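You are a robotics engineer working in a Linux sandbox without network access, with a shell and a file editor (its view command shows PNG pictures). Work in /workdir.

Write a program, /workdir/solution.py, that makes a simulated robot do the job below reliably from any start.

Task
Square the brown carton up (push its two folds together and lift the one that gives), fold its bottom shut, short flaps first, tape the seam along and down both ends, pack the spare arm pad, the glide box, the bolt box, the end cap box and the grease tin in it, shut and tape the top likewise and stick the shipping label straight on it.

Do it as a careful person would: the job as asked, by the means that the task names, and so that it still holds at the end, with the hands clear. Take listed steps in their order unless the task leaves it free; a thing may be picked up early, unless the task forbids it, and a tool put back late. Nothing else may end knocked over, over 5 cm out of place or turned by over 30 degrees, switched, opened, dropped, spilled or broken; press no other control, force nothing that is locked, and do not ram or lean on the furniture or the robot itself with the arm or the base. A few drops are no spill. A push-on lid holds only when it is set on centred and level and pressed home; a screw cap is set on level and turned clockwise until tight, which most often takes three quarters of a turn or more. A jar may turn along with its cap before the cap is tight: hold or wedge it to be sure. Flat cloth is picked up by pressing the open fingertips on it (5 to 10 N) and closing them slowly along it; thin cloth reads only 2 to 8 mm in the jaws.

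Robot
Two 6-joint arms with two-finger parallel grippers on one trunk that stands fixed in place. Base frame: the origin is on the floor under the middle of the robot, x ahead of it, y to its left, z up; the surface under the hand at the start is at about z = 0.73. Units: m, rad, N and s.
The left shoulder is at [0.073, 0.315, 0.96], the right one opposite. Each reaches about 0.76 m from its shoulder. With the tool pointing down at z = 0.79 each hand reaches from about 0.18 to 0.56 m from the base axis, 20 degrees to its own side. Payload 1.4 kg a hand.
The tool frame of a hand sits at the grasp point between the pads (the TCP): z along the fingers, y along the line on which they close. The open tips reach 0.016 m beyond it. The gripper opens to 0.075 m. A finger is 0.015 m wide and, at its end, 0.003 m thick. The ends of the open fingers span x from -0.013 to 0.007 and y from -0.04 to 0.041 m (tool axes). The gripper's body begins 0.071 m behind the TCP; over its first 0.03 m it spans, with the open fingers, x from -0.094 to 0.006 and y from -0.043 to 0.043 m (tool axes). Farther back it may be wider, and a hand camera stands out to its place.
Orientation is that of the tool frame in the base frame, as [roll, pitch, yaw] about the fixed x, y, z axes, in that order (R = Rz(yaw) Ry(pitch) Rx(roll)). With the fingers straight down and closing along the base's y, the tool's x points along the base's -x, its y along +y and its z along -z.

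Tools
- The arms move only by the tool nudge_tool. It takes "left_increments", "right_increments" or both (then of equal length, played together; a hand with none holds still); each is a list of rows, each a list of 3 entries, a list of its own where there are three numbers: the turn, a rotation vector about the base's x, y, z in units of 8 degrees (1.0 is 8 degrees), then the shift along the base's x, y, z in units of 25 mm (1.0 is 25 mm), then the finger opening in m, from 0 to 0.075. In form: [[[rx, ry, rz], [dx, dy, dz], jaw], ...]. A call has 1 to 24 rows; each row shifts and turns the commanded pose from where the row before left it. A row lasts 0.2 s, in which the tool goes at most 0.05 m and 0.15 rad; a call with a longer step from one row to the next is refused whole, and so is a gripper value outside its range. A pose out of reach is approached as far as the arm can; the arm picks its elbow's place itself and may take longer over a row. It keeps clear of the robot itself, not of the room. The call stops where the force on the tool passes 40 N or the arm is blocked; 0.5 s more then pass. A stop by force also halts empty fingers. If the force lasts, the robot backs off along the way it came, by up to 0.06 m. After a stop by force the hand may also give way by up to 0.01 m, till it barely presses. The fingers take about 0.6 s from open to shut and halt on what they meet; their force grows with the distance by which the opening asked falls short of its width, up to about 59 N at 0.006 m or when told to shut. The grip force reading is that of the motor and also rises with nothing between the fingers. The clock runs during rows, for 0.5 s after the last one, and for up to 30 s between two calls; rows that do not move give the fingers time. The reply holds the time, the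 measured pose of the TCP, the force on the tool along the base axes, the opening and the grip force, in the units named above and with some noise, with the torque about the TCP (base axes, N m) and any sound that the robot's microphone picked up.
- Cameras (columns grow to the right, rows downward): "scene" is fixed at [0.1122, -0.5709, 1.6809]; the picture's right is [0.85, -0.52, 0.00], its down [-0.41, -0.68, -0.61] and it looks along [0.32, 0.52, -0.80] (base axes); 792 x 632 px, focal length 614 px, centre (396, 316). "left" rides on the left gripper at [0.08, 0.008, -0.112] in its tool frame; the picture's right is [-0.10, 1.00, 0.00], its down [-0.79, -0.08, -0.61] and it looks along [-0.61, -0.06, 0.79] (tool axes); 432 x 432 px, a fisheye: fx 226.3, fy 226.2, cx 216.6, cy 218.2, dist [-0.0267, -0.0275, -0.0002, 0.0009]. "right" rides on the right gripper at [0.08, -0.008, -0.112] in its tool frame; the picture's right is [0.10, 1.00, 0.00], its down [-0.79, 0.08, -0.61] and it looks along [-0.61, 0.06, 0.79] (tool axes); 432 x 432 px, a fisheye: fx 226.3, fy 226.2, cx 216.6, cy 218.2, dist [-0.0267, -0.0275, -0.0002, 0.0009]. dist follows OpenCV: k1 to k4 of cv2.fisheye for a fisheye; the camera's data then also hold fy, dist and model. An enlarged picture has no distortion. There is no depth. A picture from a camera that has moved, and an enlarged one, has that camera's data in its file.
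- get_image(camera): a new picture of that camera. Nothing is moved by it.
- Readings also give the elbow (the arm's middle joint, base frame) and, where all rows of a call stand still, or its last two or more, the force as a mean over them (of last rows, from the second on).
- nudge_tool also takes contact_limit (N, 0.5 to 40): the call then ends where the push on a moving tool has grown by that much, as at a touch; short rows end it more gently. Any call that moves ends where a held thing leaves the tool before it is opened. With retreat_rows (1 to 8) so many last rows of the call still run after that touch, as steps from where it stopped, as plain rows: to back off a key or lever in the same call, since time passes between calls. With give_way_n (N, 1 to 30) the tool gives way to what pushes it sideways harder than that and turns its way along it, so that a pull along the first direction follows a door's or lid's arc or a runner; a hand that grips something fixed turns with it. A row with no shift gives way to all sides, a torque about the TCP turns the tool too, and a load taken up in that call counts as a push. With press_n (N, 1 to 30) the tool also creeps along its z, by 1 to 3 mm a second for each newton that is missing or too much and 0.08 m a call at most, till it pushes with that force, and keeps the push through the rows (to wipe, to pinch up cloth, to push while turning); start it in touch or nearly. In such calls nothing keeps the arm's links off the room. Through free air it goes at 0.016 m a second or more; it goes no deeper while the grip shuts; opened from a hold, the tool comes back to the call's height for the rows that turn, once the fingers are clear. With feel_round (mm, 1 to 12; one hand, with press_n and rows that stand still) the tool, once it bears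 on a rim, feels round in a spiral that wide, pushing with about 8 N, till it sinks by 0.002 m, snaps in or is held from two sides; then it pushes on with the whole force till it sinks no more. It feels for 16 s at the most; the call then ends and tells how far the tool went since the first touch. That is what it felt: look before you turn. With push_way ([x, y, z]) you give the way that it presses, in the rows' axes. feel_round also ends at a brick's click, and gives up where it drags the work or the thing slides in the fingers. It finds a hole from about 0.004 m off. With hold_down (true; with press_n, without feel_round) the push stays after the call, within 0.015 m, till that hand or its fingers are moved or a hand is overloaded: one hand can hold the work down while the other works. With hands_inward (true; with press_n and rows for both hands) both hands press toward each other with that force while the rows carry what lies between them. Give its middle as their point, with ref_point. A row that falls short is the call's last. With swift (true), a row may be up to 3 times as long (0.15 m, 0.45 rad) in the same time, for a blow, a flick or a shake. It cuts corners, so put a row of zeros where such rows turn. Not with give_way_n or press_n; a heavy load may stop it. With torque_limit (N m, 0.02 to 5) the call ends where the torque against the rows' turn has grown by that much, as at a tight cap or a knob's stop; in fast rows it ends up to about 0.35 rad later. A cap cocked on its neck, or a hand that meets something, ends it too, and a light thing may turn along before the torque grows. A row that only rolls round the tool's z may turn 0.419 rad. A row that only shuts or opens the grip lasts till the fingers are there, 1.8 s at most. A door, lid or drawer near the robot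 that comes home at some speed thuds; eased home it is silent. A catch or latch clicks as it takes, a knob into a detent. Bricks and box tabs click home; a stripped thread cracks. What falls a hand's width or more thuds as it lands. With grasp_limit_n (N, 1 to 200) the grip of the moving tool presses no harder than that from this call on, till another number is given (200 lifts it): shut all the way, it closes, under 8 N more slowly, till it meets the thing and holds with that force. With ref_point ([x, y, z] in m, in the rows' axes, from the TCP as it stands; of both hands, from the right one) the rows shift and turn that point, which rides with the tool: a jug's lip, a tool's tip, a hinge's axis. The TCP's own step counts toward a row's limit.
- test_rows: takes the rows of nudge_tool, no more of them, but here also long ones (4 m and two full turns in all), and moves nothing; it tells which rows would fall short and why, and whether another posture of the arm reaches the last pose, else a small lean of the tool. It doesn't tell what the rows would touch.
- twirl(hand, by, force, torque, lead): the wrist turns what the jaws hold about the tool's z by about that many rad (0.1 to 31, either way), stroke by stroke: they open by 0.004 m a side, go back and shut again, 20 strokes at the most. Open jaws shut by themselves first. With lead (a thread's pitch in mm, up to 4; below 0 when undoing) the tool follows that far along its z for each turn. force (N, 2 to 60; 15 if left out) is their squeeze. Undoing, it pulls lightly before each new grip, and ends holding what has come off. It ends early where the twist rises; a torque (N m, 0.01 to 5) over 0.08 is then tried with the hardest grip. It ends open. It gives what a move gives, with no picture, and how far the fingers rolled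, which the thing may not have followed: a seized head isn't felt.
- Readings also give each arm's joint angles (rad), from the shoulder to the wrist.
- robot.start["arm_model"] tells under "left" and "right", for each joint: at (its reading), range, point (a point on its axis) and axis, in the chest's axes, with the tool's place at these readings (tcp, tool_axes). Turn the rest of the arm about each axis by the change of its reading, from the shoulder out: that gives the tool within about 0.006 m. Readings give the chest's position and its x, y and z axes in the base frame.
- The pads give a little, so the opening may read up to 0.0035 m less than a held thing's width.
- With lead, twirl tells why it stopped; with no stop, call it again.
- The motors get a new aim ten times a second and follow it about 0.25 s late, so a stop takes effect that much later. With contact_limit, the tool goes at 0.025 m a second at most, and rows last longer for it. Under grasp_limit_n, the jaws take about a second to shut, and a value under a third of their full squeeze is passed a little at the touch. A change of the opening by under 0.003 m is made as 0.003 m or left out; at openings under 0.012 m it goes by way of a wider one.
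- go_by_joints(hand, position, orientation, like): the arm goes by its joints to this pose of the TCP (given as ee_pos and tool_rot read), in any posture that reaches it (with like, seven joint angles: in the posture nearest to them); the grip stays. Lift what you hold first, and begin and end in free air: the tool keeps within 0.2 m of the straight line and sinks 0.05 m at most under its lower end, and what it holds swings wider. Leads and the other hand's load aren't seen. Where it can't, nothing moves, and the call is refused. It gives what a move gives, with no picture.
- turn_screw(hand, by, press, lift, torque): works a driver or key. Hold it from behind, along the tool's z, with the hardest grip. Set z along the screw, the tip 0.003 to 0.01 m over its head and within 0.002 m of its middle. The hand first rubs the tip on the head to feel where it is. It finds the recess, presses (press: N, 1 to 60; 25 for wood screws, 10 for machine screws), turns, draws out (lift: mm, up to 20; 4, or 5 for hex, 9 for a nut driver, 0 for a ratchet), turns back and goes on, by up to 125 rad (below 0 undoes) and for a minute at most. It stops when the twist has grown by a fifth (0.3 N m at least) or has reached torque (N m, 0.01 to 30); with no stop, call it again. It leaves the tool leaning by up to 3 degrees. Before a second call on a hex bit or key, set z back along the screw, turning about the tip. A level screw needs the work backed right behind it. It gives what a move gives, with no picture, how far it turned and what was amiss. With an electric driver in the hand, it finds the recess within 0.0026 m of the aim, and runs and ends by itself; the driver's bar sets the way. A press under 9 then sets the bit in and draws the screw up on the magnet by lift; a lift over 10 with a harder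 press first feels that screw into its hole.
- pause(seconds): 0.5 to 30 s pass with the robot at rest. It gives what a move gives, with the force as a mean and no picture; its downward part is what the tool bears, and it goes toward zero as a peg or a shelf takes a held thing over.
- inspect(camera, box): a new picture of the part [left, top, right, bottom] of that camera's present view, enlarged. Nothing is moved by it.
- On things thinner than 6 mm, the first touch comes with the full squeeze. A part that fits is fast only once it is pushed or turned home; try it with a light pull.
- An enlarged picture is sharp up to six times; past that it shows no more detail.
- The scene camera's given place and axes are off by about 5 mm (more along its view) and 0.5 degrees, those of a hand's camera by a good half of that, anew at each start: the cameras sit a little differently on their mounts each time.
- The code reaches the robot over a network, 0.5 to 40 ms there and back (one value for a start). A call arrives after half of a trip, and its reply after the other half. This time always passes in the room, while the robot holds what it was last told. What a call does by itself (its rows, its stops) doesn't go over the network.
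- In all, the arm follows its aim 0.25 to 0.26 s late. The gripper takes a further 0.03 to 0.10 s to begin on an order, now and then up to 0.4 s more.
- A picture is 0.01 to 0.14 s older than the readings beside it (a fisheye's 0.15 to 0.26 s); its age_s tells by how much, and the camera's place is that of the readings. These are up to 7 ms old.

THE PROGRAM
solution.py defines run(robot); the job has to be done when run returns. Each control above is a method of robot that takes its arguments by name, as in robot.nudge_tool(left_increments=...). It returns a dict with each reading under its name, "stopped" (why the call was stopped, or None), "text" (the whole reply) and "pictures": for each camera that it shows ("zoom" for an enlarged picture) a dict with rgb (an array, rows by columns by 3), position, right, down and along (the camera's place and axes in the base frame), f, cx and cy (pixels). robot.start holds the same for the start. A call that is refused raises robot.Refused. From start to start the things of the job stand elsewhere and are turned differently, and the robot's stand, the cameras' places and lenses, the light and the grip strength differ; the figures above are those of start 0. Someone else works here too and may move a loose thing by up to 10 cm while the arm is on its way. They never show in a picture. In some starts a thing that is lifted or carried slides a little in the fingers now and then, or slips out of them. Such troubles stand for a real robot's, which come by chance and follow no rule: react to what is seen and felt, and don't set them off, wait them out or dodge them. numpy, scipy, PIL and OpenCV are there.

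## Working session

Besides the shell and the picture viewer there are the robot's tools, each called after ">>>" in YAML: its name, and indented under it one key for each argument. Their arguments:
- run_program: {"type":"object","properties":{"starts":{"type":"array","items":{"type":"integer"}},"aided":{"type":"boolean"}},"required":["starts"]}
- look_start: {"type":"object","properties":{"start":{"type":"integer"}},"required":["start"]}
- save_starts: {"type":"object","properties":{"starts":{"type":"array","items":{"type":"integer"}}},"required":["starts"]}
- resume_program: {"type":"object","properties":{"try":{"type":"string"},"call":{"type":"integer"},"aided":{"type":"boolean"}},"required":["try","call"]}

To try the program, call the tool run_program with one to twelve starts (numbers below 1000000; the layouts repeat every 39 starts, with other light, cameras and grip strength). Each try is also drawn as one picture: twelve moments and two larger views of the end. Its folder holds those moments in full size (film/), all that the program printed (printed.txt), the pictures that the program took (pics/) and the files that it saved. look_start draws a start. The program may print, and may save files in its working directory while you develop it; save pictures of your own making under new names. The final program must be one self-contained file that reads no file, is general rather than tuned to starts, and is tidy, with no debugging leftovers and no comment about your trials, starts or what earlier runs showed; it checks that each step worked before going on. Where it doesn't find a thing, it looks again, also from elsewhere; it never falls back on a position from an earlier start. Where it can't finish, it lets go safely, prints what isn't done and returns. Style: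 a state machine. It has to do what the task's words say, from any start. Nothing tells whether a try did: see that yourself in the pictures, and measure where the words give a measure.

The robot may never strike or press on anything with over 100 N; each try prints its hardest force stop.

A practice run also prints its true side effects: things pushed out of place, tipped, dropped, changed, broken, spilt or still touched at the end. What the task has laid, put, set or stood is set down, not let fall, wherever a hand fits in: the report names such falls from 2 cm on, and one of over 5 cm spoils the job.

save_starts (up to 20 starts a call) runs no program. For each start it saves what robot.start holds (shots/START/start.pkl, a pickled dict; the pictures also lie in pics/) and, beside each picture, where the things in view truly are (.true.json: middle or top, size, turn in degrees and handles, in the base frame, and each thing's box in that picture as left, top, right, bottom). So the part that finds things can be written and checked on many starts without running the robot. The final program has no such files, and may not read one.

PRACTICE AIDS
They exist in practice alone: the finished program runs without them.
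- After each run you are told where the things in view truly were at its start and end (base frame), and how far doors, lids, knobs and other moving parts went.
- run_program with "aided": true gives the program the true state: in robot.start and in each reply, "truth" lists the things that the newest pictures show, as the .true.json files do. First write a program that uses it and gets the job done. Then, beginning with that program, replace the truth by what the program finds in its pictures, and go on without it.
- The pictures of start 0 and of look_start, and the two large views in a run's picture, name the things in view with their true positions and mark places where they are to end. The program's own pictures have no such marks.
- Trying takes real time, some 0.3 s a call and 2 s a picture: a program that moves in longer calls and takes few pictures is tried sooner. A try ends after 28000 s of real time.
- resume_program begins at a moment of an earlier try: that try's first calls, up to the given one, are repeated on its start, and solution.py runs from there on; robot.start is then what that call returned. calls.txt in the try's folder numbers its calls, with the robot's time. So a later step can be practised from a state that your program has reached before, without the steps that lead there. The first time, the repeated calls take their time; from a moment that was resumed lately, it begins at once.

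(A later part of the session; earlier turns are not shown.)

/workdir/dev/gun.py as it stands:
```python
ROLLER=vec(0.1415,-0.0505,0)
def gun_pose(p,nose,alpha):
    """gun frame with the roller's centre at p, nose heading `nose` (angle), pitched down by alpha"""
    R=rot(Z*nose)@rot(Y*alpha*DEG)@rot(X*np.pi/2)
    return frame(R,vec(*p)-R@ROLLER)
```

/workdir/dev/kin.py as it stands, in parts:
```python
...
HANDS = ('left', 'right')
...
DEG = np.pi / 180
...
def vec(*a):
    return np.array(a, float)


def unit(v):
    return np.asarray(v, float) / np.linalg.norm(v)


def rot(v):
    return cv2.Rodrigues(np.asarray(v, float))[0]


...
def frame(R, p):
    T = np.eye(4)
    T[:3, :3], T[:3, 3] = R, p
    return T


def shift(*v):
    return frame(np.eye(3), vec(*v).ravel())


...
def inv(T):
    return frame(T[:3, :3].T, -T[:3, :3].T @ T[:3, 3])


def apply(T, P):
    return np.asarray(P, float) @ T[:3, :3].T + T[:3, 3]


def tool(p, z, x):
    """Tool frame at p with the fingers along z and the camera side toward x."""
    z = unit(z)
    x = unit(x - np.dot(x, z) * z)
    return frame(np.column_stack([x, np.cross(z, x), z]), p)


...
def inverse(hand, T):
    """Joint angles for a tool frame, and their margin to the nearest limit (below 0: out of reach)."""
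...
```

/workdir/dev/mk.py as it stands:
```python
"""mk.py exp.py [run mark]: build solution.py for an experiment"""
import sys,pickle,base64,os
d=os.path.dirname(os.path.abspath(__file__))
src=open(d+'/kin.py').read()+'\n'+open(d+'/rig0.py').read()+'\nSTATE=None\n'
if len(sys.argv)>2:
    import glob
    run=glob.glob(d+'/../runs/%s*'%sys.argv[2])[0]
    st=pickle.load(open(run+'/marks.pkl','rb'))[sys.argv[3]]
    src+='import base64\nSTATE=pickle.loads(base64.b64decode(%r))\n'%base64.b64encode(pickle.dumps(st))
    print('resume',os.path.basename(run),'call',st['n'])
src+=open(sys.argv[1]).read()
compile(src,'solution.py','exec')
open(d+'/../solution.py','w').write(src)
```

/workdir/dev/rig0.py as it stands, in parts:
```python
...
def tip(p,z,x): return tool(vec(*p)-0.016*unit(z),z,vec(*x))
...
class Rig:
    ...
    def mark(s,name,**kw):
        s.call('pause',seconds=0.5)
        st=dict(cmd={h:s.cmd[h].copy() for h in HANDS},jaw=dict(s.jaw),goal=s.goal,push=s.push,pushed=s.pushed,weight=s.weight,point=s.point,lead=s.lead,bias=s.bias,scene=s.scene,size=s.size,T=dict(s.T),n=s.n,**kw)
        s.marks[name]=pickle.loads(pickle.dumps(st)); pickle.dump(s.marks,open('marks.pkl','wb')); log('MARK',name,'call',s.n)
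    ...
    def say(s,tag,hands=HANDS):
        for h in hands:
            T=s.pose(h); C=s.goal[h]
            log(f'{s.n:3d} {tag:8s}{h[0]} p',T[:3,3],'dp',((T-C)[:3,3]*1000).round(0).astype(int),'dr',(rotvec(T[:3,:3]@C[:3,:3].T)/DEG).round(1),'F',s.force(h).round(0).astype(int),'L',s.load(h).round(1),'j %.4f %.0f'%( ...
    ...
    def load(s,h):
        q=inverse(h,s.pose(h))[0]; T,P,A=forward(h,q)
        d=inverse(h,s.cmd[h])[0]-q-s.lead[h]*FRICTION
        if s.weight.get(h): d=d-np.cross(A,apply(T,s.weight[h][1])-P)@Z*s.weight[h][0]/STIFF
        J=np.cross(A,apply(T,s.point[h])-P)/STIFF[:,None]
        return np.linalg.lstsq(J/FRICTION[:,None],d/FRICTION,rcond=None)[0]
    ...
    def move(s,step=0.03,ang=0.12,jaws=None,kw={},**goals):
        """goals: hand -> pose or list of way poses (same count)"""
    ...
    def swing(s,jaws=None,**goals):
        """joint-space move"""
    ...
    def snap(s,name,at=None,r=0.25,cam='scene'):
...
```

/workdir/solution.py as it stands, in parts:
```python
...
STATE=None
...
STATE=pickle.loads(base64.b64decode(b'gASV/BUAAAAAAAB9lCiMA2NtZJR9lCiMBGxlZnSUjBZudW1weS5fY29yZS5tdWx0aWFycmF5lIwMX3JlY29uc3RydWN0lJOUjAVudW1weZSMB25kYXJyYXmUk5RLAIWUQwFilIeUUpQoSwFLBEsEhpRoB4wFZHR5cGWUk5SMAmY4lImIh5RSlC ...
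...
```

View /workdir/view/m.png

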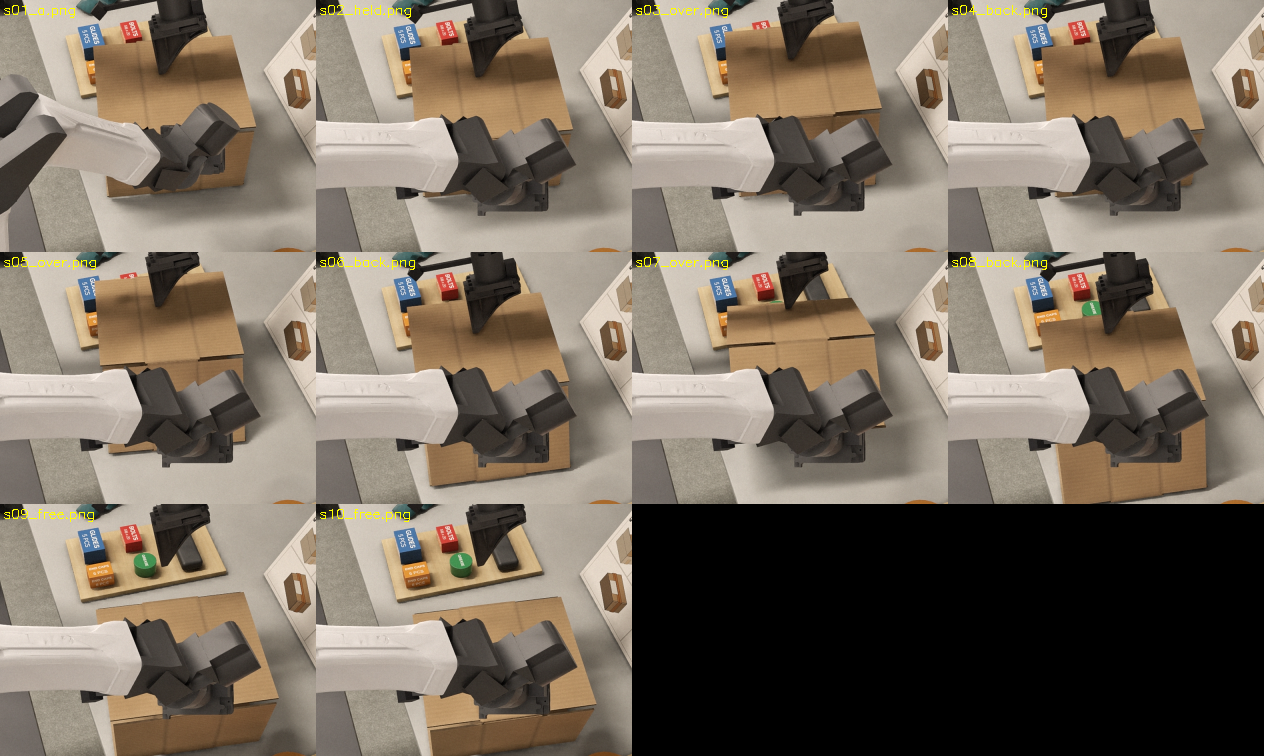

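```bash
cd /workdir
cat > dev/e6.py <<'E'
def run(robot):
    g=Rig(robot,STATE)
    C=frame(rot(Z*(-100+90)*DEG),[0.434,-0.088,0.73])
    mid=apply(C,[0,0.0,0.12])
    S=dict(left=1,right=-1); y0=-0.015
    def Q(h,out,x,z,tilt=40):
        s=S[h]
        return C@tip([x,y0+s*(0.12+out),z],[0,-s*np.tan(tilt*DEG),-1],[0,-s,0])
    def both(*a): return {h:Q(h,*a) for h in HANDS}
    g.swing(**both(0.05,-0.035,0.22))
    g.move(**both(0.03,-0.035,0.085)); g.say('beside')
    g.move(**both(0.005,-0.035,0.085),step=0.01); g.say('touch')
    for h in HANDS: g.push[h]=-4*S[h]*C[:3,1]
    g.move(**both(0.003,-0.035,0.085)); g.say('press'); g.snap('press',mid,0.25)
    for z in (0.12,0.16,0.2,0.22):
        g.move(**both(0.003,-0.035,z),step=0.01); g.say('lift'); g.snap('lift',mid,0.25)
    g.mark('e',C=C)
E
python3 dev/mk.py dev/e6.py 013 d
```

```text
resume 013_start4 call 37
```

>>> resume_program:
  try: "013_start4"
  call: 37
  aided: true

```text
start 4: the program ran to its end; ended at 73 s after 14 calls; force stops 0; side effects: none; picture: runs/014_start4/film.png
truly, at the start (base frame, m): spare arm pad middle [0.591, 0.296, 0.754], turned -94.0 degrees; brown carton inside top [0.408, 0.04, 0.818], turned -106.0 degrees; glide box middle [0.384, 0.35, 0.761], turned -94.0 degrees; bolt box middle [0.479, 0.349, 0.757], turned -94.0 degrees; end cap box middle [0.377, 0.256, 0.759], turned -4.0 degrees; grease tin middle [0.483, 0.253, 0.757], turned -94.0 degrees; shipping label middle [0.543, -0.512, 0.817], turned -85.0 degrees; brown carton back bottom flap middle [0.314, -0.11, 0.742], turned to 0.0 degrees (shut 90.0, open 0.0); brown carton right bottom flap middle [0.308, -0.145, 0.735], turned to -0.0 degrees (shut 90.0, open 0.0);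 brown carton front bottom flap middle [0.361, 0.053, 0.732], turned to 0.0 degrees (shut 90.0, open 0.0); brown carton left bottom flap middle [0.375, 0.086, 0.739], turned to 0.0 degrees (shut 90.0, open 0.0); brown carton back wall middle [0.404, -0.136, 0.742], turned to 178.0 degrees (shut 90.0, open 0.0); brown carton right wall middle [0.394, -0.17, 0.735], turned to 2.0 degrees (shut 90.0, open 0.0); order board middle [0.496, 0.302, 0.736], turned -94.0 degrees; brown carton left wall middle [0.461, 0.061, 0.739], turned to 2.0 degrees (shut 90.0, open 0.0); brown carton back top flap middle [0.494, -0.162, 0.742], turned to 0.0 degrees (shut 90.0, open 0.0)
truly, at the end (base frame, m): spare arm pad middle [0.591, 0.296, 0.754], turned -94.0 degrees; glide box middle [0.384, 0.35, 0.761], turned -94.0 degrees; bolt box middle [0.479, 0.349, 0.757], turned -94.0 degrees; end cap box middle [0.377, 0.256, 0.759], turned -4.0 degrees; grease tin middle [0.483, 0.253, 0.757], turned -94.0 degrees; shipping label middle [0.543, -0.512, 0.817], turned -85.0 degrees; brown carton back wall middle [0.425, -0.114, 0.901], turned to 103.4 degrees (shut 90.0, open 0.0); brown carton left wall middle [0.455, 0.024, 0.817], turned to 76.6 degrees (shut 90.0, open 0.0); brown carton left bottom flap middle [0.367, 0.043, 0.817], turned to -0.0 degrees (shut 90.0, open 0.0); brown carton back bottom flap middle [0.333, -0.094, 0.901], turned to 0.0 degrees (shut 90.0, open 0.0); brown carton right wall middle [0.403, -0.214, 0.816], turned to 76.6 degrees (shut 90.0, open 0.0); brown carton right bottom flap middle [0.315, -0.195, 0.816], turned to -0.0 degrees (shut 90.0, open 0.0); brown carton back top flap middle [0.517, -0.134, 0.901], turned to 0.1 degrees (shut 90.0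, open 0.0); brown carton left top flap middle [0.543, 0.005, 0.817], turned to -0.0 degrees (shut 90.0, open 0.0); brown carton right top flap middle [0.491, -0.233, 0.816], turned to -0.0 degrees (shut 90.0, open 0.0); brown carton front bottom flap middle [0.342, -0.056, 0.732], turned to 0.5 degrees (shut 90.0, open 0.0)
truly, parts that move: brown carton back bottom flap turns from 90 (shut) to 0 (open) degrees: 0 at the start, 0 to 0 on the way, 0 at the end; brown carton right bottom flap turns from 90 (shut) to 0 (open) degrees: -0 at the start, -0 to -0 on the way, -0 at the end; brown carton front bottom flap turns from 90 (shut) to 0 (open) degrees: 0 at the start, 0 to 0.5 on the way, 0.5 at the end; brown carton left bottom flap turns from 90 (shut) to 0 (open) degrees: 0 at the start, 0 to 0 on the way, -0 at the end; brown carton back wall turns from 90 (shut) to 0 (open) degrees: 178 at the start, 49.5 to 178 on the way, 103.4 at the end; brown carton right wall turns from 90 (shut) to 0 (open) degrees: 2 at the start, 2 to 129.3 on the way, 76.6 at the end; brown carton left wall turns from 90 (shut) to 0 (open) degrees: 2 at the start, 2 to 130.5 on the way, 76.6 at the end; brown carton back top flap turns from 90 (shut) to 0 (open) degrees: 0 at the start, 0 to 0.1 on the way, 0.1 at the end
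```

```bash
cd /workdir; dev/v 3 0.5
```

```text
/workdir/runs/014_start4
 39 beside  l p [0.423 0.064 0.827] dp [-2  2  0] dr [-0.3  0.3  0.2] F [1 1 3] L [-0.1 -1.1 -1.1] j 0.0000 42
 39 beside  r p [ 0.366 -0.251  0.825] dp [-3  4 -2] dr [ 0.2  0.5 -0. ] F [-1 -2  3] L [-1.3 -2.9  2.3] j 0.0000 43
 40 touch   l p [0.418 0.039 0.827] dp [-3  3 -1] dr [ 0.4  0.6 -0.1] F [0 2 2] L [ 0.5 -1.1 -0.4] j 0.0000 43
 40 touch   r p [ 0.371 -0.228  0.825] dp [-2  2 -2] dr [ 0.2  0.7 -0.2] F [ 5 -4 -3] L [-0.6 -1.3  1.1] j 0.0000 42
 41 press   l p [0.418 0.035 0.827] dp [-2  0  0] dr [ 0.2 -0.1 -0.2] F [2 4 2] L [-0.7 -3.6  0.4] j 0.0000 43
 41 press   r p [ 0.37  -0.224  0.826] dp [-3  4 -2] dr [0.8 0.7 0.1] F [ 4 -7 -3] L [0.  2.  0.9] j 0.0000 42
    snap s01_press bbf=0 bw=101 lbf=-0 ltf=-0 lw=79 rbf=-0 rtf=-0 rw=79 ton [0.435, -0.086, 0.733] -101 0 ide [0.391, -0.077, 0.819] -101 
 43 lift    l p [0.418 0.034 0.859] dp [-2 -1 -3] dr [ 0.2  0.3 -0.3] F [ 0  4 -4] L [-0.6 -3.2  0.8] j 0.0000 42
 43 lift    r p [ 0.373 -0.225  0.861] dp [ 0  3 -2] dr [0.8 0.4 0. ] F [-1 -3 -5] L [-0.3  1.7  1.2] j 0.0000 43
    snap s02_lift bbf=0 bw=102 lbf=-0 ltf=-0 lw=78 rbf=-0 rtf=-0 rw=78 ton [0.434, -0.085, 0.738] -101 3 ide [0.392, -0.073, 0.825] -101 
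 45 lift    l p [0.418 0.034 0.898] dp [-2 -1 -5] dr [ 0.2  0.3 -0.2] F [ 1  3 -4] L [-0.9 -2.7  1.1] j 0.0000 42
 45 lift    r p [ 0.374 -0.225  0.902] dp [ 0  3 -1] dr [0.9 0.4 0.1] F [-1 -3 -5] L [-0.   1.9  0.8] j 0.0000 42
    snap s03_lift bbf=0 bw=102 lbf=-0 ltf=-0 lw=78 rbf=-0 rtf=-0 rw=78 ton [0.434, -0.085, 0.742] -101 5 ide [0.392, -0.069, 0.828] -101 
 47 lift    l p [0.414 0.028 0.937] dp [-6 -7 -5] dr [-0.3  0.4 -1. ] F [ 0  1 -4] L [-0.6 -0.   2.3] j 0.0000 42
 47 lift    r p [ 0.374 -0.219  0.948] dp [0 9 5] dr [2.8 0.2 0.4] F [ 0 -1 -4] L [-0.1  0.1 -0.1] j 0.0000 42
    snap s04_lift bbf=0 btf=0 bw=103 lbf=-0 ltf=-0 lw=77 rbf=-0 rw=77 ton [0.433, -0.076, 0.732] -102 0 ide [0.39, -0.066, 0.818] -102 
 49 lift    l p [0.415 0.027 0.958] dp [-5 -7 -4] dr [-0.4  0.2 -0.9] F [ 0  1 -4] L [-0.8  0.2  2.4] j 0.0000 43
 49 lift    r p [ 0.374 -0.219  0.969] dp [0 9 6] dr [2.9 0.  0.3] F [ 0 -1 -4] L [-0.2  0.  -0.3] j 0.0000 42
    snap s05_lift bbf=0 btf=0 bw=103 lbf=-0 ltf=-0 lw=77 rbf=-0 rw=77 ton [0.433, -0.076, 0.732] -102 0 ide [0.39, -0.066, 0.818] -102 
MARK e call 51
```

View /workdir/view/m.png

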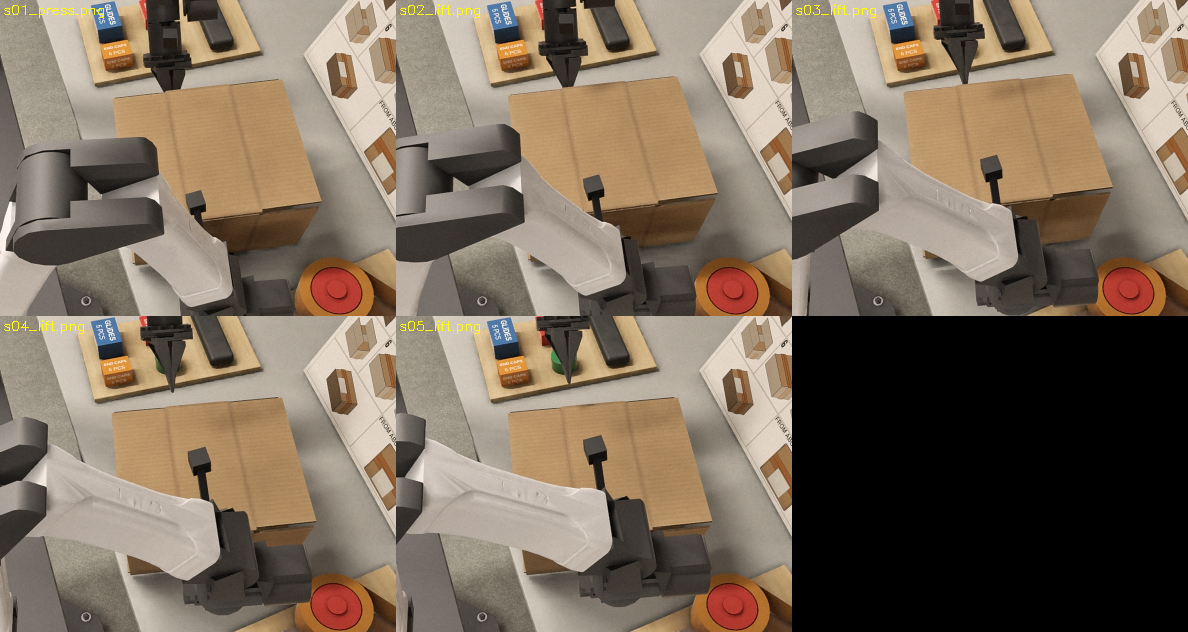

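```bash
cd /workdir; sed -i 's/-4\*S\[h\]/-8*S[h]/; s/both(0.003/both(0.0/g' dev/e6.py; python3 dev/mk.py dev/e6.py 013 d
```

```text
resume 013_start4 call 37
```

>>> resume_program:
  try: "013_start4"
  call: 37
  aided: true

```text
start 4: the program ran to its end; ended at 73 s after 14 calls; force stops 0; side effects: none; picture: runs/015_start4/film.png
truly, at the start (base frame, m): spare arm pad middle [0.591, 0.296, 0.754], turned -94.0 degrees; brown carton inside top [0.408, 0.04, 0.818], turned -106.0 degrees; glide box middle [0.384, 0.35, 0.761], turned -94.0 degrees; bolt box middle [0.479, 0.349, 0.757], turned -94.0 degrees; end cap box middle [0.377, 0.256, 0.759], turned -4.0 degrees; grease tin middle [0.483, 0.253, 0.757], turned -94.0 degrees; shipping label middle [0.543, -0.512, 0.817], turned -85.0 degrees; brown carton back bottom flap middle [0.314, -0.11, 0.742], turned to 0.0 degrees (shut 90.0, open 0.0); brown carton right bottom flap middle [0.308, -0.145, 0.735], turned to -0.0 degrees (shut 90.0, open 0.0); brown carton front bottom flap middle [0.361, 0.053, 0.732], turned to 0.0 degrees (shut 90.0, open 0.0); brown carton left bottom flap middle [0.375, 0.086, 0.739], turned to 0.0 degrees (shut 90.0, open 0.0); brown carton back wall middle [0.404, -0.136, 0.742], turned to 178.0 degrees (shut 90.0, open 0.0); brown carton right wall middle [0.394, -0.17, 0.735], turned to 2.0 degrees (shut 90.0, open 0.0); order board middle [0.496, 0.302, 0.736], turned -94.0 degrees; brown carton left wall middle [0.461, 0.061, 0.739], turned to 2.0 degrees (shut 90.0, open 0.0); brown carton back top flap middle [0.494, -0.162, 0.742], turned to 0.0 degrees (shut 90.0, open 0.0)
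truly, at the end (base frame, m): brown carton middle [0.43, -0.048, 0.732], turned -103.0 degrees; spare arm pad middle [0.591, 0.296, 0.754], turned -94.0 degrees; glide box middle [0.384, 0.35, 0.761], turned -94.0 degrees; bolt box middle [0.479, 0.349, 0.757], turned -94.0 degrees; end cap box middle [0.377, 0.256, 0.759], turned -4.0 degrees; grease tin middle [0.483, 0.253, 0.757], turned -94.0 degrees; shipping label middle [0.543, -0.512, 0.817], turned -85.0 degrees; brown carton back wall middle [0.416, -0.107, 0.894], turned to 111.0 degrees (shut 90.0, open 0.0); brown carton left wall middle [0.45, 0.041, 0.814], turned to 69.0 degrees (shut 90.0, open 0.0); brown carton back bottom flap middle [0.325, -0.086, 0.894], turned to 0.1 degrees (shut 90.0, open 0.0); brown carton left bottom flap middle [0.362, 0.061, 0.814], turned to -0.0 degrees (shut 90.0, open 0.0); brown carton right wall middle [0.396, -0.196, 0.812], turned to 69.0 degrees (shut 90.0, open 0.0); brown carton right bottom flap middle [0.308, -0.176, 0.812], turned to -0.0 degrees (shut 90.0, open 0.0); brown carton back top flap middle [0.508, -0.128, 0.894], turned to 0.1 degrees (shut 90.0, open 0.0); brown carton left top flap middle [0.538, 0.021, 0.814], turned to -0.0 degrees (shut 90.0, open 0.0); brown carton right top flap middle [0.484, -0.216, 0.812], turned to -0.0 degrees (shut 90.0, open 0.0)
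truly, parts that move: brown carton back bottom flap turns from 90 (shut) to 0 (open) degrees: 0 at the start, 0 to 0.1 on the way, 0.1 at the end; brown carton right bottom flap turns from 90 (shut) to 0 (open) degrees: -0 at the start, -0 to -0 on the way, -0 at the end; brown carton front bottom flap turns from 90 (shut) to 0 (open) degrees: 0 at the start, 0 to 0 on the way, 0 at the end; brown carton left bottom flap turns from 90 (shut) to 0 (open) degrees: 0 at the start, 0 to 0 on the way, -0 at the end; brown carton back wall turns from 90 (shut) to 0 (open) degrees: 178 at the start, 100.6 to 178 on the way, 111 at the end; brown carton right wall turns from 90 (shut) to 0 (open) degrees: 2 at the start, 2 to 79.4 on the way, 69 at the end; brown carton left wall turns from 90 (shut) to 0 (open) degrees: 2 at the start, 2 to 79.4 on the way, 69 at the end; brown carton back top flap turns from 90 (shut) to 0 (open) degrees: 0 at the start, 0 to 0.1 on the way, 0.1 at the end
```

```bash
cd /workdir; dev/v 3 0.45
```

```text
/workdir/runs/015_start4
 39 beside  l p [0.423 0.064 0.827] dp [-2  2  0] dr [-0.3  0.3  0.2] F [1 1 3] L [-0.1 -1.1 -1.1] j 0.0000 42
 39 beside  r p [ 0.366 -0.251  0.825] dp [-3  4 -2] dr [ 0.2  0.5 -0. ] F [-1 -2  3] L [-1.3 -2.9  2.3] j 0.0000 43
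 40 touch   l p [0.418 0.039 0.827] dp [-3  3 -1] dr [ 0.4  0.6 -0.1] F [0 2 2] L [ 0.5 -1.1 -0.4] j 0.0000 43
 40 touch   r p [ 0.371 -0.228  0.825] dp [-2  2 -2] dr [ 0.2  0.7 -0.2] F [ 5 -4 -3] L [-0.6 -1.3  1.1] j 0.0000 42
 41 press   l p [0.409 0.018 0.833] dp [-11 -14   5] dr [-2.   0.2 -2.3] F [0 3 2] L [-0.1 -2.   1.9] j 0.0000 43
 41 press   r p [ 0.371 -0.21   0.834] dp [-4 15  6] dr [3.8 0.1 1.3] F [ 4 -6 -3] L [0.  0.7 1.1] j 0.0000 42
    snap s01_press bw=130 fbf=0 lbf=-0 ltf=-0 lw=50 rbf=-0 rtf=-0 rw=50 ton [0.433, -0.078, 0.764] -102 15 ide [0.394, -0.046, 0.847] -102 
 43 lift    l p [0.41  0.016 0.866] dp [-10 -16   3] dr [-2.6  0.6 -2. ] F [ 0  2 -4] L [-0.6 -1.4  1.6] j 0.0000 42
 43 lift    r p [ 0.372 -0.209  0.869] dp [-2 16  7] dr [4.2 0.3 1.4] F [-1 -2 -5] L [0.  0.3 0.9] j 0.0000 43
    snap s02_lift bbf=0 bw=131 fbf=0 lbf=-0 ltf=-0 lw=49 rbf=-0 rtf=-0 rw=49 ton [0.429, -0.064, 0.767] -102 17
 45 lift    l p [0.41  0.015 0.906] dp [ -9 -17   4] dr [-2.9  0.3 -2.3] F [ 0  1 -4] L [-0.7 -1.1  1.5] j 0.0000 42
 45 lift    r p [ 0.372 -0.209  0.91 ] dp [-2 16  7] dr [4.4 0.3 1.3] F [-1 -1 -5] L [0.1 0.4 0.7] j 0.0000 42
    snap s03_lift bbf=0 bw=130 lbf=-0 ltf=-0 lw=50 rbf=-0 rtf=-0 rw=50 ton [0.428, -0.052, 0.769] -103 18 ide [0.39, -0.016, 0.851] -103 
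 47 lift    l p [0.41  0.014 0.944] dp [-10 -17   2] dr [-2.9  0.5 -2.4] F [ 0  1 -4] L [-0.7 -0.7  1.8] j 0.0000 42
 47 lift    r p [ 0.373 -0.207  0.954] dp [-1 17 12] dr [ 5.3 -0.   1.3] F [ 0 -1 -4] L [ 0.1  0.2 -0.3] j 0.0000 42
    snap s04_lift bbf=0 btf=0 bw=111 lbf=-0 ltf=-0 lw=69 rbf=-0 rtf=-0 rw=69 ton [0.43, -0.048, 0.732] -103 0
 49 lift    l p [0.41  0.014 0.966] dp [ -9 -18   3] dr [-2.9  0.4 -2.5] F [ 0  1 -4] L [-0.4 -0.8  1.6] j 0.0000 43
 49 lift    r p [ 0.374 -0.207  0.975] dp [-1 18 13] dr [ 5.3 -0.2  1.4] F [ 0 -1 -4] L [ 0.3  0.1 -0.4] j 0.0000 42
    snap s05_lift bbf=0 btf=0 bw=111 lbf=-0 ltf=-0 lw=69 rbf=-0 rtf=-0 rw=69 ton [0.43, -0.048, 0.732] -103 0
MARK e call 51
```

View /workdir/view/m.png

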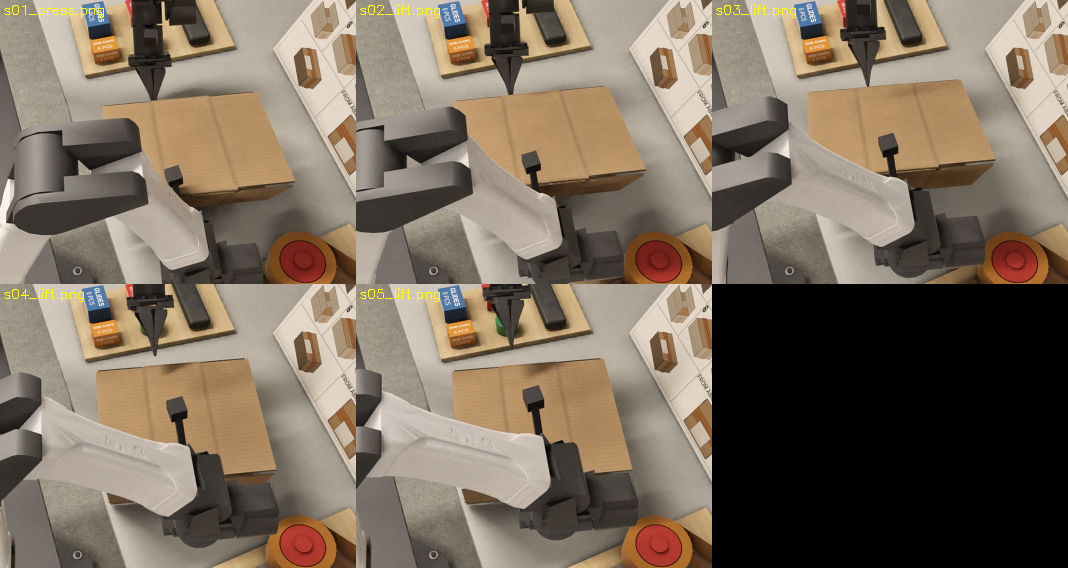

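```bash
cd /workdir
cat > dev/scan1.py <<'E'
from kin import *
import pickle,json
np.set_printoptions(precision=2,suppress=True,linewidth=170)
def pinch(C,s,phi,h=0.085,d=0.02):
    z=vec(np.cos(phi*DEG),0,-np.sin(phi*DEG)); p=vec(-0.133+d,s*0.122,h)
    return C@tool(p-0.016*z,z,-Z-X*0.3)
for st in range(20):
    d=json.load(open(f'/workdir/shots/{st}/pics/000_scene.true.json'))['things']; T={t['name']:t for t in d}
    t=T['brown carton inside']; ya=(t['yaw']+90)*DEG; c=vec(*t['top'][:2],0.73)+0.045*vec(np.cos(ya),np.sin(ya),0)
    C=frame(rot(Z*ya),c); out=[]
    for h,s in(('left',1),('right',-1)):
        ok=[phi for phi in range(0,70,5) if inverse(h,pinch(C,s,phi))[1]>0.08 and inverse(h,shift(*(-0.04*C[:3,0]))@pinch(C,s,phi))[1]>0.05]
        out.append(ok[0] if ok else None)
    print(st,c[:2],round(ya/DEG),out)
for y in (0,0.05):
  for ya in (0,15,30):
    print(y,ya,[(x,[next((phi for phi in range(0,70,5) if inverse(h,pinch(frame(rot(Z*ya*DEG),[x-0.04,y,0.73]),s,phi))[1]>0.05),None) for h,s in(('left',1),('right',-1))]) for x in (0.38,0.42,0.46,0.5,0.54)])
print('max phi at the end')
for x in (0.28,0.32,0.36,0.4,0.44):
    print(x,[max([phi for phi in range(40,130,2) if inverse('left',tool(vec(x,0.122,0.98)-0.016*vec(np.cos(phi*DEG),0,-np.sin(phi*DEG)),[np.cos(phi*DEG),0,-np.sin(phi*DEG)],-X-Z))[1]>0.03],default=None)])
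E
cd dev; python3 scan1.py
```

```text
0 [0.48 0.06] 5 [25, 15]
1 [0.44 0.04] -10 [40, 10]
2 [0.42 0.02] 8 [10, 25]
3 [0.49 0.07] 0 [30, 10]
4 [0.45 0.03] -16 [35, 15]
5 [0.44 0.03] 0 [25, 15]
6 [0.4  0.18] 4 [55, 5]
7 [ 0.38 -0.  ] 25 [45, 45]
8 [0.47 0.02] -3 [20, 15]
9 [0.44 0.14] 3 [45, 5]
10 [ 0.42 -0.03] 7 [10, 40]
11 [ 0.43 -0.02] 17 [25, 40]
12 [ 0.38 -0.03] 4 [15, 40]
13 [ 0.42 -0.04] 1 [10, 35]
14 [0.47 0.07] -9 [35, 5]
15 [0.49 0.17] 4 [40, 5]
16 [0.51 0.  ] -13 [20, 10]
17 [0.44 0.1 ] 33 [35, 20]
18 [0.42 0.  ] 32 [45, 30]
19 [0.42 0.18] 5 [55, 5]
0 0 [(0.38, [10, 10]), (0.42, [10, 10]), (0.46, [15, 15]), (0.5, [15, 15]), (0.54, [15, 15])]
0 15 [(0.38, [30, 40]), (0.42, [20, 35]), (0.46, [10, 30]), (0.5, [5, 20]), (0.54, [5, 20])]
0 30 [(0.38, [55, 40]), (0.42, [45, 30]), (0.46, [35, 25]), (0.5, [25, 20]), (0.54, [20, 15])]
0.05 0 [(0.38, [10, 10]), (0.42, [35, 5]), (0.46, [30, 10]), (0.5, [25, 10]), (0.54, [20, 10])]
0.05 15 [(0.38, [30, 25]), (0.42, [20, 20]), (0.46, [5, 20]), (0.5, [5, 20]), (0.54, [10, 15])]
0.05 30 [(0.38, [50, 35]), (0.42, [40, 25]), (0.46, [30, 20]), (0.5, [25, 20]), (0.54, [15, 15])]
max phi at the end
0.28 [96]
0.32 [94]
0.36 [90]
0.4 [86]
0.44 [82]
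```

```bash
cd /workdir/dev; cat > scan2.py <<'E'
from kin import *
import pickle,json,glob
np.set_printoptions(precision=3,suppress=True,linewidth=170)
def things(st):
    T={}
    for f in glob.glob(f'/workdir/shots/{st}/pics/*.true.json'):
        for t in json.load(open(f))['things']: T[t['name']]=t
    return T
def F(t): return frame(rot(Z*t['yaw']*DEG),t.get('centre',t.get('top')))
def dist(t,p):
    q=np.abs(apply(inv(F(t)),p))[:2]-vec(*t['size'][:2])/2
    return np.linalg.norm(np.maximum(q,0))+min(q.max(),0)
if __name__=='__main__':
  for st in range(20):
    T=things(st)
    t=T['brown carton inside']; ya=(t['yaw']+90)*DEG; c=vec(*t['top'][:2],0.73)+0.045*vec(np.cos(ya),np.sin(ya),0)
    C=frame(rot(Z*ya),c); o=[]
    for n,y in(('packing board',-0.294),('order board',0.124)):
        o.append([round(1000*dist(T[n],apply(C,[x,y,0]))) for x in(-0.04,0,0.04)] if n in T else None)
    print(st,c[:2],round(ya/DEG),o,*[(n[:5],T[n]['centre'][:2],T[n]['yaw']) for n in('packing board','red tape gun','order board') if n in T])
E
python3 scan2.py
```

```text
0 [0.482 0.063] 5 [[33, 37, 41], [94, 90, 86]] ('packi', [0.511, -0.407], -91.0) ('red t', [0.506, -0.321], -1.0) ('order', [0.485, 0.376], 89.0)
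1 [0.439 0.037] -10 [[51, 39, 27], None] ('packi', [0.516, -0.417], -83.0) ('red t', [0.499, -0.333], 7.0)
2 [0.419 0.022] 8 [None, None]
3 [0.49  0.075] 0 [None, None]
4 [0.451 0.028] -16 [None, [47, 56, 64]] ('order', [0.496, 0.302], -94.0)
5 [0.44  0.025] 0 [None, None]
6 [0.398 0.182] 4 [None, [49, 44, 39]] ('order', [0.506, 0.444], -93.0)
7 [ 0.376 -0.002] 25 [None, [85, 66, 46]] ('order', [0.415, 0.27], -94.0)
8 [0.475 0.019] -3 [None, [30, 35, 39]] ('order', [0.548, 0.282], -86.0)
9 [0.445 0.138] 3 [None, None]
10 [ 0.417 -0.033] 7 [[17, 23, 29], [94, 79, 64]] ('packi', [0.503, -0.489], -92.0) ('red t', [0.5, -0.403], -2.0) ('order', [0.507, 0.248], -105.0)
11 [ 0.432 -0.024] 17 [None, [66, 52, 38]] ('order', [0.47, 0.242], -94.0)
12 [ 0.378 -0.035] 4 [None, [68, 60, 52]] ('order', [0.429, 0.242], -98.0)
13 [ 0.421 -0.042] 1 [None, None]
14 [0.472 0.073] -9 [None, None]
15 [0.493 0.17 ] 4 [None, [88, 81, 73]] ('order', [0.541, 0.469], -97.0)
16 [0.509 0.004] -13 [None, None]
17 [0.443 0.105] 33 [None, None]
18 [0.423 0.003] 32 [None, None]
19 [0.423 0.183] 5 [None, None]
```

```bash
cd /workdir; cat > dev/carton.py <<'E'


TABLE = 0.73
LENGTH, WIDTH, CARD, FLAP = 0.24, 0.17, 0.004, 0.086
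CREASE = {'front': 0.051, 'back': 0.051, 'left': 0.047, 'right': 0.047}
WALLS = ('front', 'left', 'back', 'right')
SIDE = {'left': 1, 'right': -1}


def wall_frames(opening):
    """Each wall's frame in the carton's: x along the tube, y along the wall, z inward, at its middle.

    The carton's frame sits mid-tube, x toward the top, y toward the left wall, z toward the back wall."""
    rise = WIDTH * vec(0, -np.cos(opening), np.sin(opening))
    corners = np.array([-LENGTH * Y - rise, LENGTH * Y - rise, LENGTH * Y + rise, -LENGTH * Y + rise]) / 2
    frames = {}
    for name, a, b in zip(WALLS, corners, np.roll(corners, -1, 0)):
        along = unit(b - a)
        inward = np.cross(X, along)
        frames[name] = frame(np.column_stack([X, along, inward]), (a + b) / 2 - inward * CARD / 2)
    return frames


def flap_frame(wall, name, end, angle):
    """Frame on a flap's crease (end: -1 bottom, 1 top): x toward its free edge, z toward its inner face."""
    out = end * np.cos(angle) * X + np.sin(angle) * Z
    inward = np.cos(angle) * Z - end * np.sin(angle) * X
    return wall @ frame(np.column_stack([out, np.cross(inward, out), inward]), end * CREASE[name] * X)
E
cat > dev/truth.py <<'E'

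def truth_carton(things, old=None):
    """(K, opening, flaps) from a truth list"""
    T={t['name'][13:]:t for t in things if t['name'].startswith('brown carton')}
    th=[T[w+' wall']['now'] for w in('left','right') if w+' wall' in T]+[180-T[w+' wall']['now'] for w in('back',) if w+' wall' in T]
    th=np.mean(th)*DEG if th else old[1]
    W=wall_frames(th); A=[];B=[]; fl=dict(old[2]) if old else {}
    for w in WALLS:
        t=T.get(w+' wall') if w!='front' else T.get('')
        if t: A.append(W[w][:3,3]); B.append(t['centre'])
        for e,n in((-1,'bottom'),(1,'top')):
            t=T.get(f'{w} {n} flap')
            if t:
                F=flap_frame(W[w],w,e,t['now']*DEG); fl[w,e]=t['now']
                A+=[F[:3,3],apply(F,[FLAP/2,0,0]),F[:3,3]+0.1*np.cross(F[:3,0],F[:3,2])]; B+=[t['pivot'],t['centre'],vec(*t['pivot'])+0.1*vec(*t['axis'])]
    if len(A)<3: return old
    A,B=np.array(A),np.array(B,float); a,b=A.mean(0),B.mean(0)
    R=Rotation.align_vectors(B-b,A-a)[0].as_matrix(); K=frame(R,b-R@a)
    return K,th,fl,np.abs(apply(K,A)-B).max()
def show_carton(c):
    K,th,fl=c[:3]
    return 'K %s a%s b%s open %.0f '%(K[:3,3],K[:3,0].round(2),K[:3,1].round(2),th/DEG)+' '.join(n+':'+'/'.join('%.0f'%fl[w,e] if (w,e) in fl else '?' for w in WALLS) for e,n in((-1,'bot'),(1,'top')))
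E
cd dev; python3 - <<'E'
from kin import *
import json,glob,pickle
np.set_printoptions(precision=3,suppress=True,linewidth=170)
exec(open('carton.py').read()); exec(open('truth.py').read())
for f in sorted(glob.glob('../runs/013*/s*.pkl'))[::2]:
    c=truth_carton(pickle.load(open(f,'rb'))['truth']); print(show_carton(c),round(c[3],4))
c=truth_carton(json.load(open('../shots/4/pics/000_scene.true.json'))['things']); print(show_carton(c),c[3])
E
```

```text
K [0.461 0.034 0.819] a[ 0.98 -0.22  0.  ] b[ 0.22  0.98 -0.  ] open 91 bot:?/-0/-0/-0 top:?/?/-0/-0 0.0009
K [0.466 0.058 0.814] a[ 0.98 -0.22 -0.  ] b[0.22 0.98 0.  ] open 108 bot:0/-0/0/? top:?/-0/-0/? 0.0008
K [0.473 0.074 0.798] a[ 0.97 -0.22 -0.  ] b[ 0.22  0.97 -0.  ] open 130 bot:0/-0/0/? top:?/-0/-0/? 0.0012
K [0.461 0.05  0.821] a[ 0.97 -0.23 -0.  ] b[ 0.21  0.87 -0.45] open 129 bot:?/-0/0/? top:?/-0/-0/? 0.0007
K [ 0.432 -0.099  0.818] a[ 0.98 -0.18 -0.  ] b[ 0.18  0.98 -0.  ] open 83 bot:?/-0/0/-0 top:?/-0/-0/? 0.0008
K [ 0.428 -0.055  0.737] a[ 0.96 -0.28  0.  ] b[ 0.28  0.96 -0.  ] open 2 bot:0/0/0/-0 top:?/?/0/? 0.0008594949454757694
```

```bash
cd /workdir; sed -n '/^STATE=None/,$p' runs/008_start4/solution.py | cut -c1-220
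```

```text
STATE=None
def run(robot):
    g=Rig(robot,STATE)
    t=g.T['brown carton inside']; a=(t['yaw']+90)*DEG
    C=frame(rot(Z*a),vec(*t['top'][:2],0.73))@shift(0.045,0,0)   # front wall centre; x along the tube, y left
    mid=apply(C,[0,-0.06,0.08])
    def Q(y,z,side,tilt,fw=15,x=0):
        return C@tip([x,y,z],[np.tan(fw*DEG),-side*np.tan(tilt*DEG),-1],[-1,0,0])
    g.swing(left=Q(0.13,0.12,1,30),right=Q(-0.31,0.14,-1,20),jaws=dict(left=0,right=0))
    g.push['left']=-5*Z
    g.move(left=Q(0.128,0,1,30),right=Q(-0.305,0.002,-1,20)); g.say('down')
    g.push['right']=C[:3,1]*7
    g.move(right=Q(-0.282,0.002,-1,20),step=0.008); g.say('pushed')
    g.snap('pushed',mid,0.25)
    g.mark('a',C=C)
    def arc(th): 
        r=0.162-0.02*min(th/60,1)
        return Q(-0.12-r*np.cos(th*DEG),0.002+r*np.sin(th*DEG),-1,20+25*min(th/60,1))
    th0=0
    for th,f in ((9,7),(30,2),(60,0),(90,0)):
        g.push['right']=C[:3,1]*f
        g.rows(dict(right=[arc(u) for u in np.arange(th0+3,th+1,3)])); th0=th; g.say('arc%d'%th); g.snap('arc%d'%th,mid,0.25)
    g.mark('b',C=C)
    g.move(right=shift(0,-0.1,0.03)@g.goal['right'],step=0.01); g.snap('free',mid,0.25); g.call('pause',seconds=5); g.snap('free',mid,0.25)
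```

```bash
cd /workdir/dev; cat > scan3.py <<'E'
from kin import *
exec(open('gun.py').read())
def path(c,psi,top,H):
    n=vec(np.cos(psi),np.sin(psi),0); P=[]
    for s,dz,al in((.15,-.06,90),(.136,0,90),(.124,.012,75),(0,.012,55),(-.124,.012,40),(-.136,0,35),(-.136,-.06,35),(-.15,-.06,65)):
        P.append(gun_pose(vec(*c,top+dz)+s*n,psi,al)@H)
    return P
for tilt in (0,20,35):
  H=tool([-.085,-.015,-.004],[np.tan(tilt*DEG),0,-1],-X)
  print('tilt',tilt)
  for psi in (-90,-60,-30,0,30,45,60,75,90,120):
    o=[]
    for top in (.922,.836):
        best=max(((min(inverse('right',T)[1] for T in path((x,y),psi*DEG,top,H)),x,y) for x in np.arange(.32,.58,.04) for y in np.arange(-.12,.13,.04)))
        o.append('%.2f at %.2f,%.2f'%best)
    print(psi,o)
E
python3 scan3.py; cd ..; RUN=009 Q=1 dev/v 3 0.5; ls runs/009*/ runs/010*/ | head -60
```

```text
tilt 0
-90 ['-1.08 at 0.56,-0.04', '-1.08 at 0.56,0.00']
-60 ['-1.08 at 0.56,0.12', '-1.08 at 0.56,0.12']
-30 ['-1.08 at 0.56,0.12', '-1.08 at 0.56,0.12']
0 ['-1.08 at 0.52,-0.04', '-1.08 at 0.52,0.00']
30 ['-1.08 at 0.36,0.08', '-1.08 at 0.36,0.12']
45 ['-1.85 at 0.32,-0.12', '-1.72 at 0.32,-0.12']
60 ['-2.19 at 0.32,-0.12', '-2.05 at 0.32,-0.12']
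75 ['-2.32 at 0.32,-0.12', '-2.17 at 0.32,-0.12']
90 ['-2.26 at 0.32,-0.12', '-2.08 at 0.32,-0.12']
120 ['-1.70 at 0.32,-0.12', '-1.57 at 0.32,-0.12']
tilt 20
-90 ['-1.04 at 0.48,-0.08', '-1.00 at 0.36,-0.08']
-60 ['-0.83 at 0.52,-0.12', '-0.83 at 0.52,-0.12']
-30 ['-0.55 at 0.52,-0.12', '-0.52 at 0.56,-0.12']
0 ['-0.29 at 0.36,-0.08', '-0.42 at 0.40,0.00']
30 ['-1.64 at 0.32,-0.12', '-0.93 at 0.32,-0.12']
45 ['-2.29 at 0.32,-0.12', '-1.61 at 0.32,-0.12']
60 ['-2.70 at 0.32,-0.12', '-2.04 at 0.32,-0.12']
75 ['-2.88 at 0.32,-0.12', '-2.25 at 0.32,-0.12']
90 ['-2.84 at 0.32,-0.12', '-2.22 at 0.32,-0.12']
120 ['-2.51 at 0.32,-0.12', '-2.18 at 0.32,-0.12']
tilt 35
-90 ['-1.96 at 0.32,-0.12', '-1.42 at 0.32,-0.12']
-60 ['-0.88 at 0.40,-0.12', '-0.88 at 0.40,-0.12']
-30 ['-0.63 at 0.48,-0.12', '-0.56 at 0.52,-0.12']
0 ['-0.40 at 0.32,-0.12', '-0.39 at 0.32,-0.12']
30 ['-1.81 at 0.32,-0.12', '-0.92 at 0.32,-0.12']
45 ['-2.44 at 0.32,-0.12', '-1.57 at 0.32,-0.12']
60 ['-2.86 at 0.32,-0.12', '-2.01 at 0.32,-0.12']
75 ['-3.05 at 0.32,-0.12', '-2.22 at 0.32,-0.12']
90 ['-3.02 at 0.32,-0.12', '-2.20 at 0.32,-0.12']
120 ['-2.92 at 0.32,-0.12', '-2.44 at 0.32,-0.08']
/workdir/runs/009_start1
runs/009_start1/:
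calls.txt
film
film.png
hist.pkl
log.txt
marks.pkl
pics
printed.txt
s01_at.pkl
s01_at.png
s02_shut.pkl
s02_shut.png
s03_lift.pkl
s03_lift.png
s04_lift.pkl
s04_lift.png
s05_up.pkl
s05_up.png
s06_up.pkl
s06_up.png
solution.py

runs/010_start1/:
calls.txt
film
film.png
hist.pkl
log.txt
marks.pkl
pics
printed.txt
s01_air.pkl
s01_air.png
s02_near.pkl
s02_near.png
s03_on.pkl
s03_on.png
s04_draw.pkl
s04_draw.png
s05_draw.pkl
s05_draw.png
s06_lift.pkl
s06_lift.png
s07_tilt.pkl
s07_tilt.png
s08_tilt.pkl
s08_tilt.png
s09_away.pkl
s09_away.png
solution.py
```

View /workdir/view/m.png

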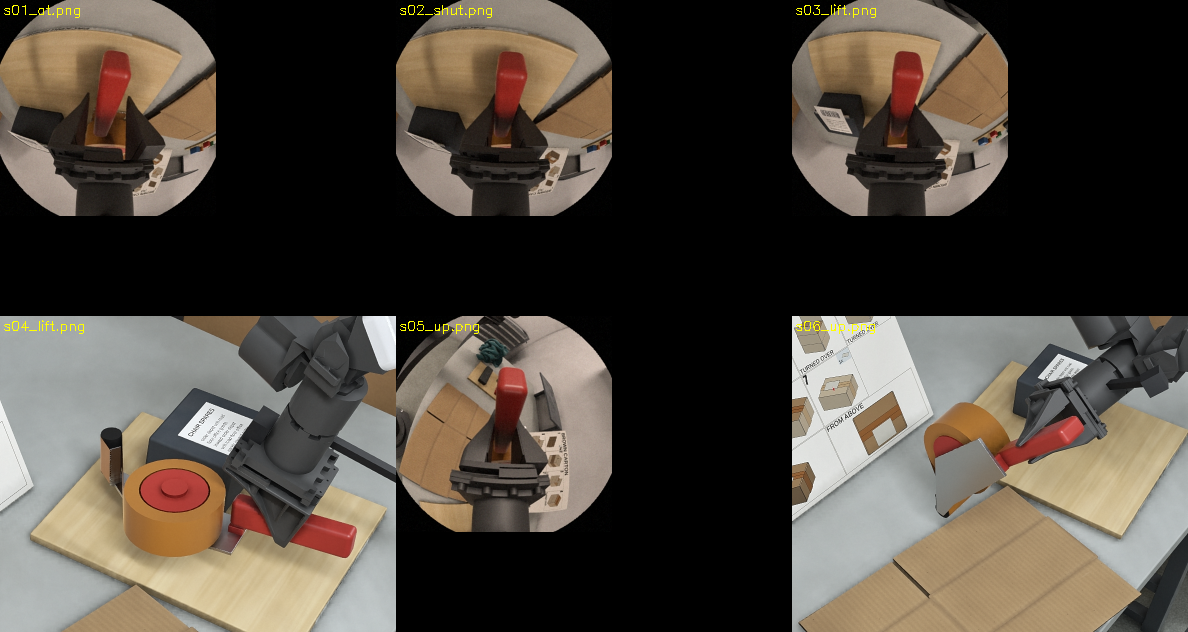

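```bash
cd /workdir; RUN=010 Q=1 dev/v 3 0.55 's0[1-9]*.png'; cd dev; cat > scan4.py <<'E'
from kin import *
exec(open('gun.py').read())
def rng(p,psi,H):
    ok=[al for al in range(-20,181,10) if inverse('right',gun_pose(p,psi*DEG,al)@H)[1]>0.03]
    if not ok: return '   -   '
    s=[];a=ok[0]
    for u,v in zip(ok,ok[1:]+[999]):
        if v-u>10: s.append('%d..%d'%(a,u)); a=v
    return ','.join(s)
for tilt in (0,20,35):
  H=tool([-.085,-.015,-.004],[np.tan(tilt*DEG),0,-1],-X)
  for psi in (-90,-45,-20,0,20,45):
    n=vec(np.cos(psi*DEG),np.sin(psi*DEG),0)
    print(tilt,psi,*[' | '.join('%-14s'%rng(vec(.44,-.03,top+dz)+s*n,psi,H) for s,dz in((.136,-.05),(0,.012),(-.136,-.05)))+' || ' for top in(.922,.836)])
E
python3 scan4.py
```

```text
/workdir/runs/010_start1
0 -90 -10..20        | -20..20        | 20..20         ||     -           | -20..20        |    -           || 
0 -45 20..20,160..180 | 0..20,160..180 | -10..20        ||  160..180       | 160..160       |    -           || 
0 -20 10..20         | 10..20,160..180 | 160..160       ||     -           | 160..180       |    -           || 
0 0 10..20         | 10..20,160..180 | 160..180       ||     -           | 160..180       | 160..180       || 
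0 20    -           |    -           | -20..0         ||     -           |    -           | -20..20        || 
0 45    -           |    -           |    -           ||     -           |    -           |    -           || 
20 -90 0..0           | 160..160       | 150..150       ||  0..0           |    -           |    -           || 
20 -45 10..20,170..180 | 0..20,170..180 | 0..10,170..170 ||  170..180       | 10..20,170..180 | 0..10          || 
20 -20 10..30         | 10..20         | 20..20,180..180 ||  30..30         | 20..20         |    -           || 
20 0 10..60         | 10..40         |    -           ||  20..60         | 20..40         |    -           || 
20 20 10..60         | 10..60         | -10..80        ||  10..60         | 10..80         | -10..100       || 
20 45    -           |    -           |    -           ||     -           |    -           |    -           || 
35 -90    -           | 160..160       | 150..160       ||     -           |    -           | 150..150       || 
35 -45 10..10         | 0..10,180..180 | 0..0,170..170  ||     -           | 10..10,180..180 | 0..0,170..170  || 
35 -20 10..30         | 10..20         | 10..10         ||  20..30         | 20..20         |    -           || 
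35 0 10..70         | 20..60,80..90  |    -           ||  20..80         | 30..60,80..100 | 130..130       || 
35 20 10..60         | 10..70         | -10..80        ||  20..60         | 20..80         | -10..10,40..100 || 
35 45 10..30         |    -           |    -           ||  10..40         |    -           |    -           || 
```

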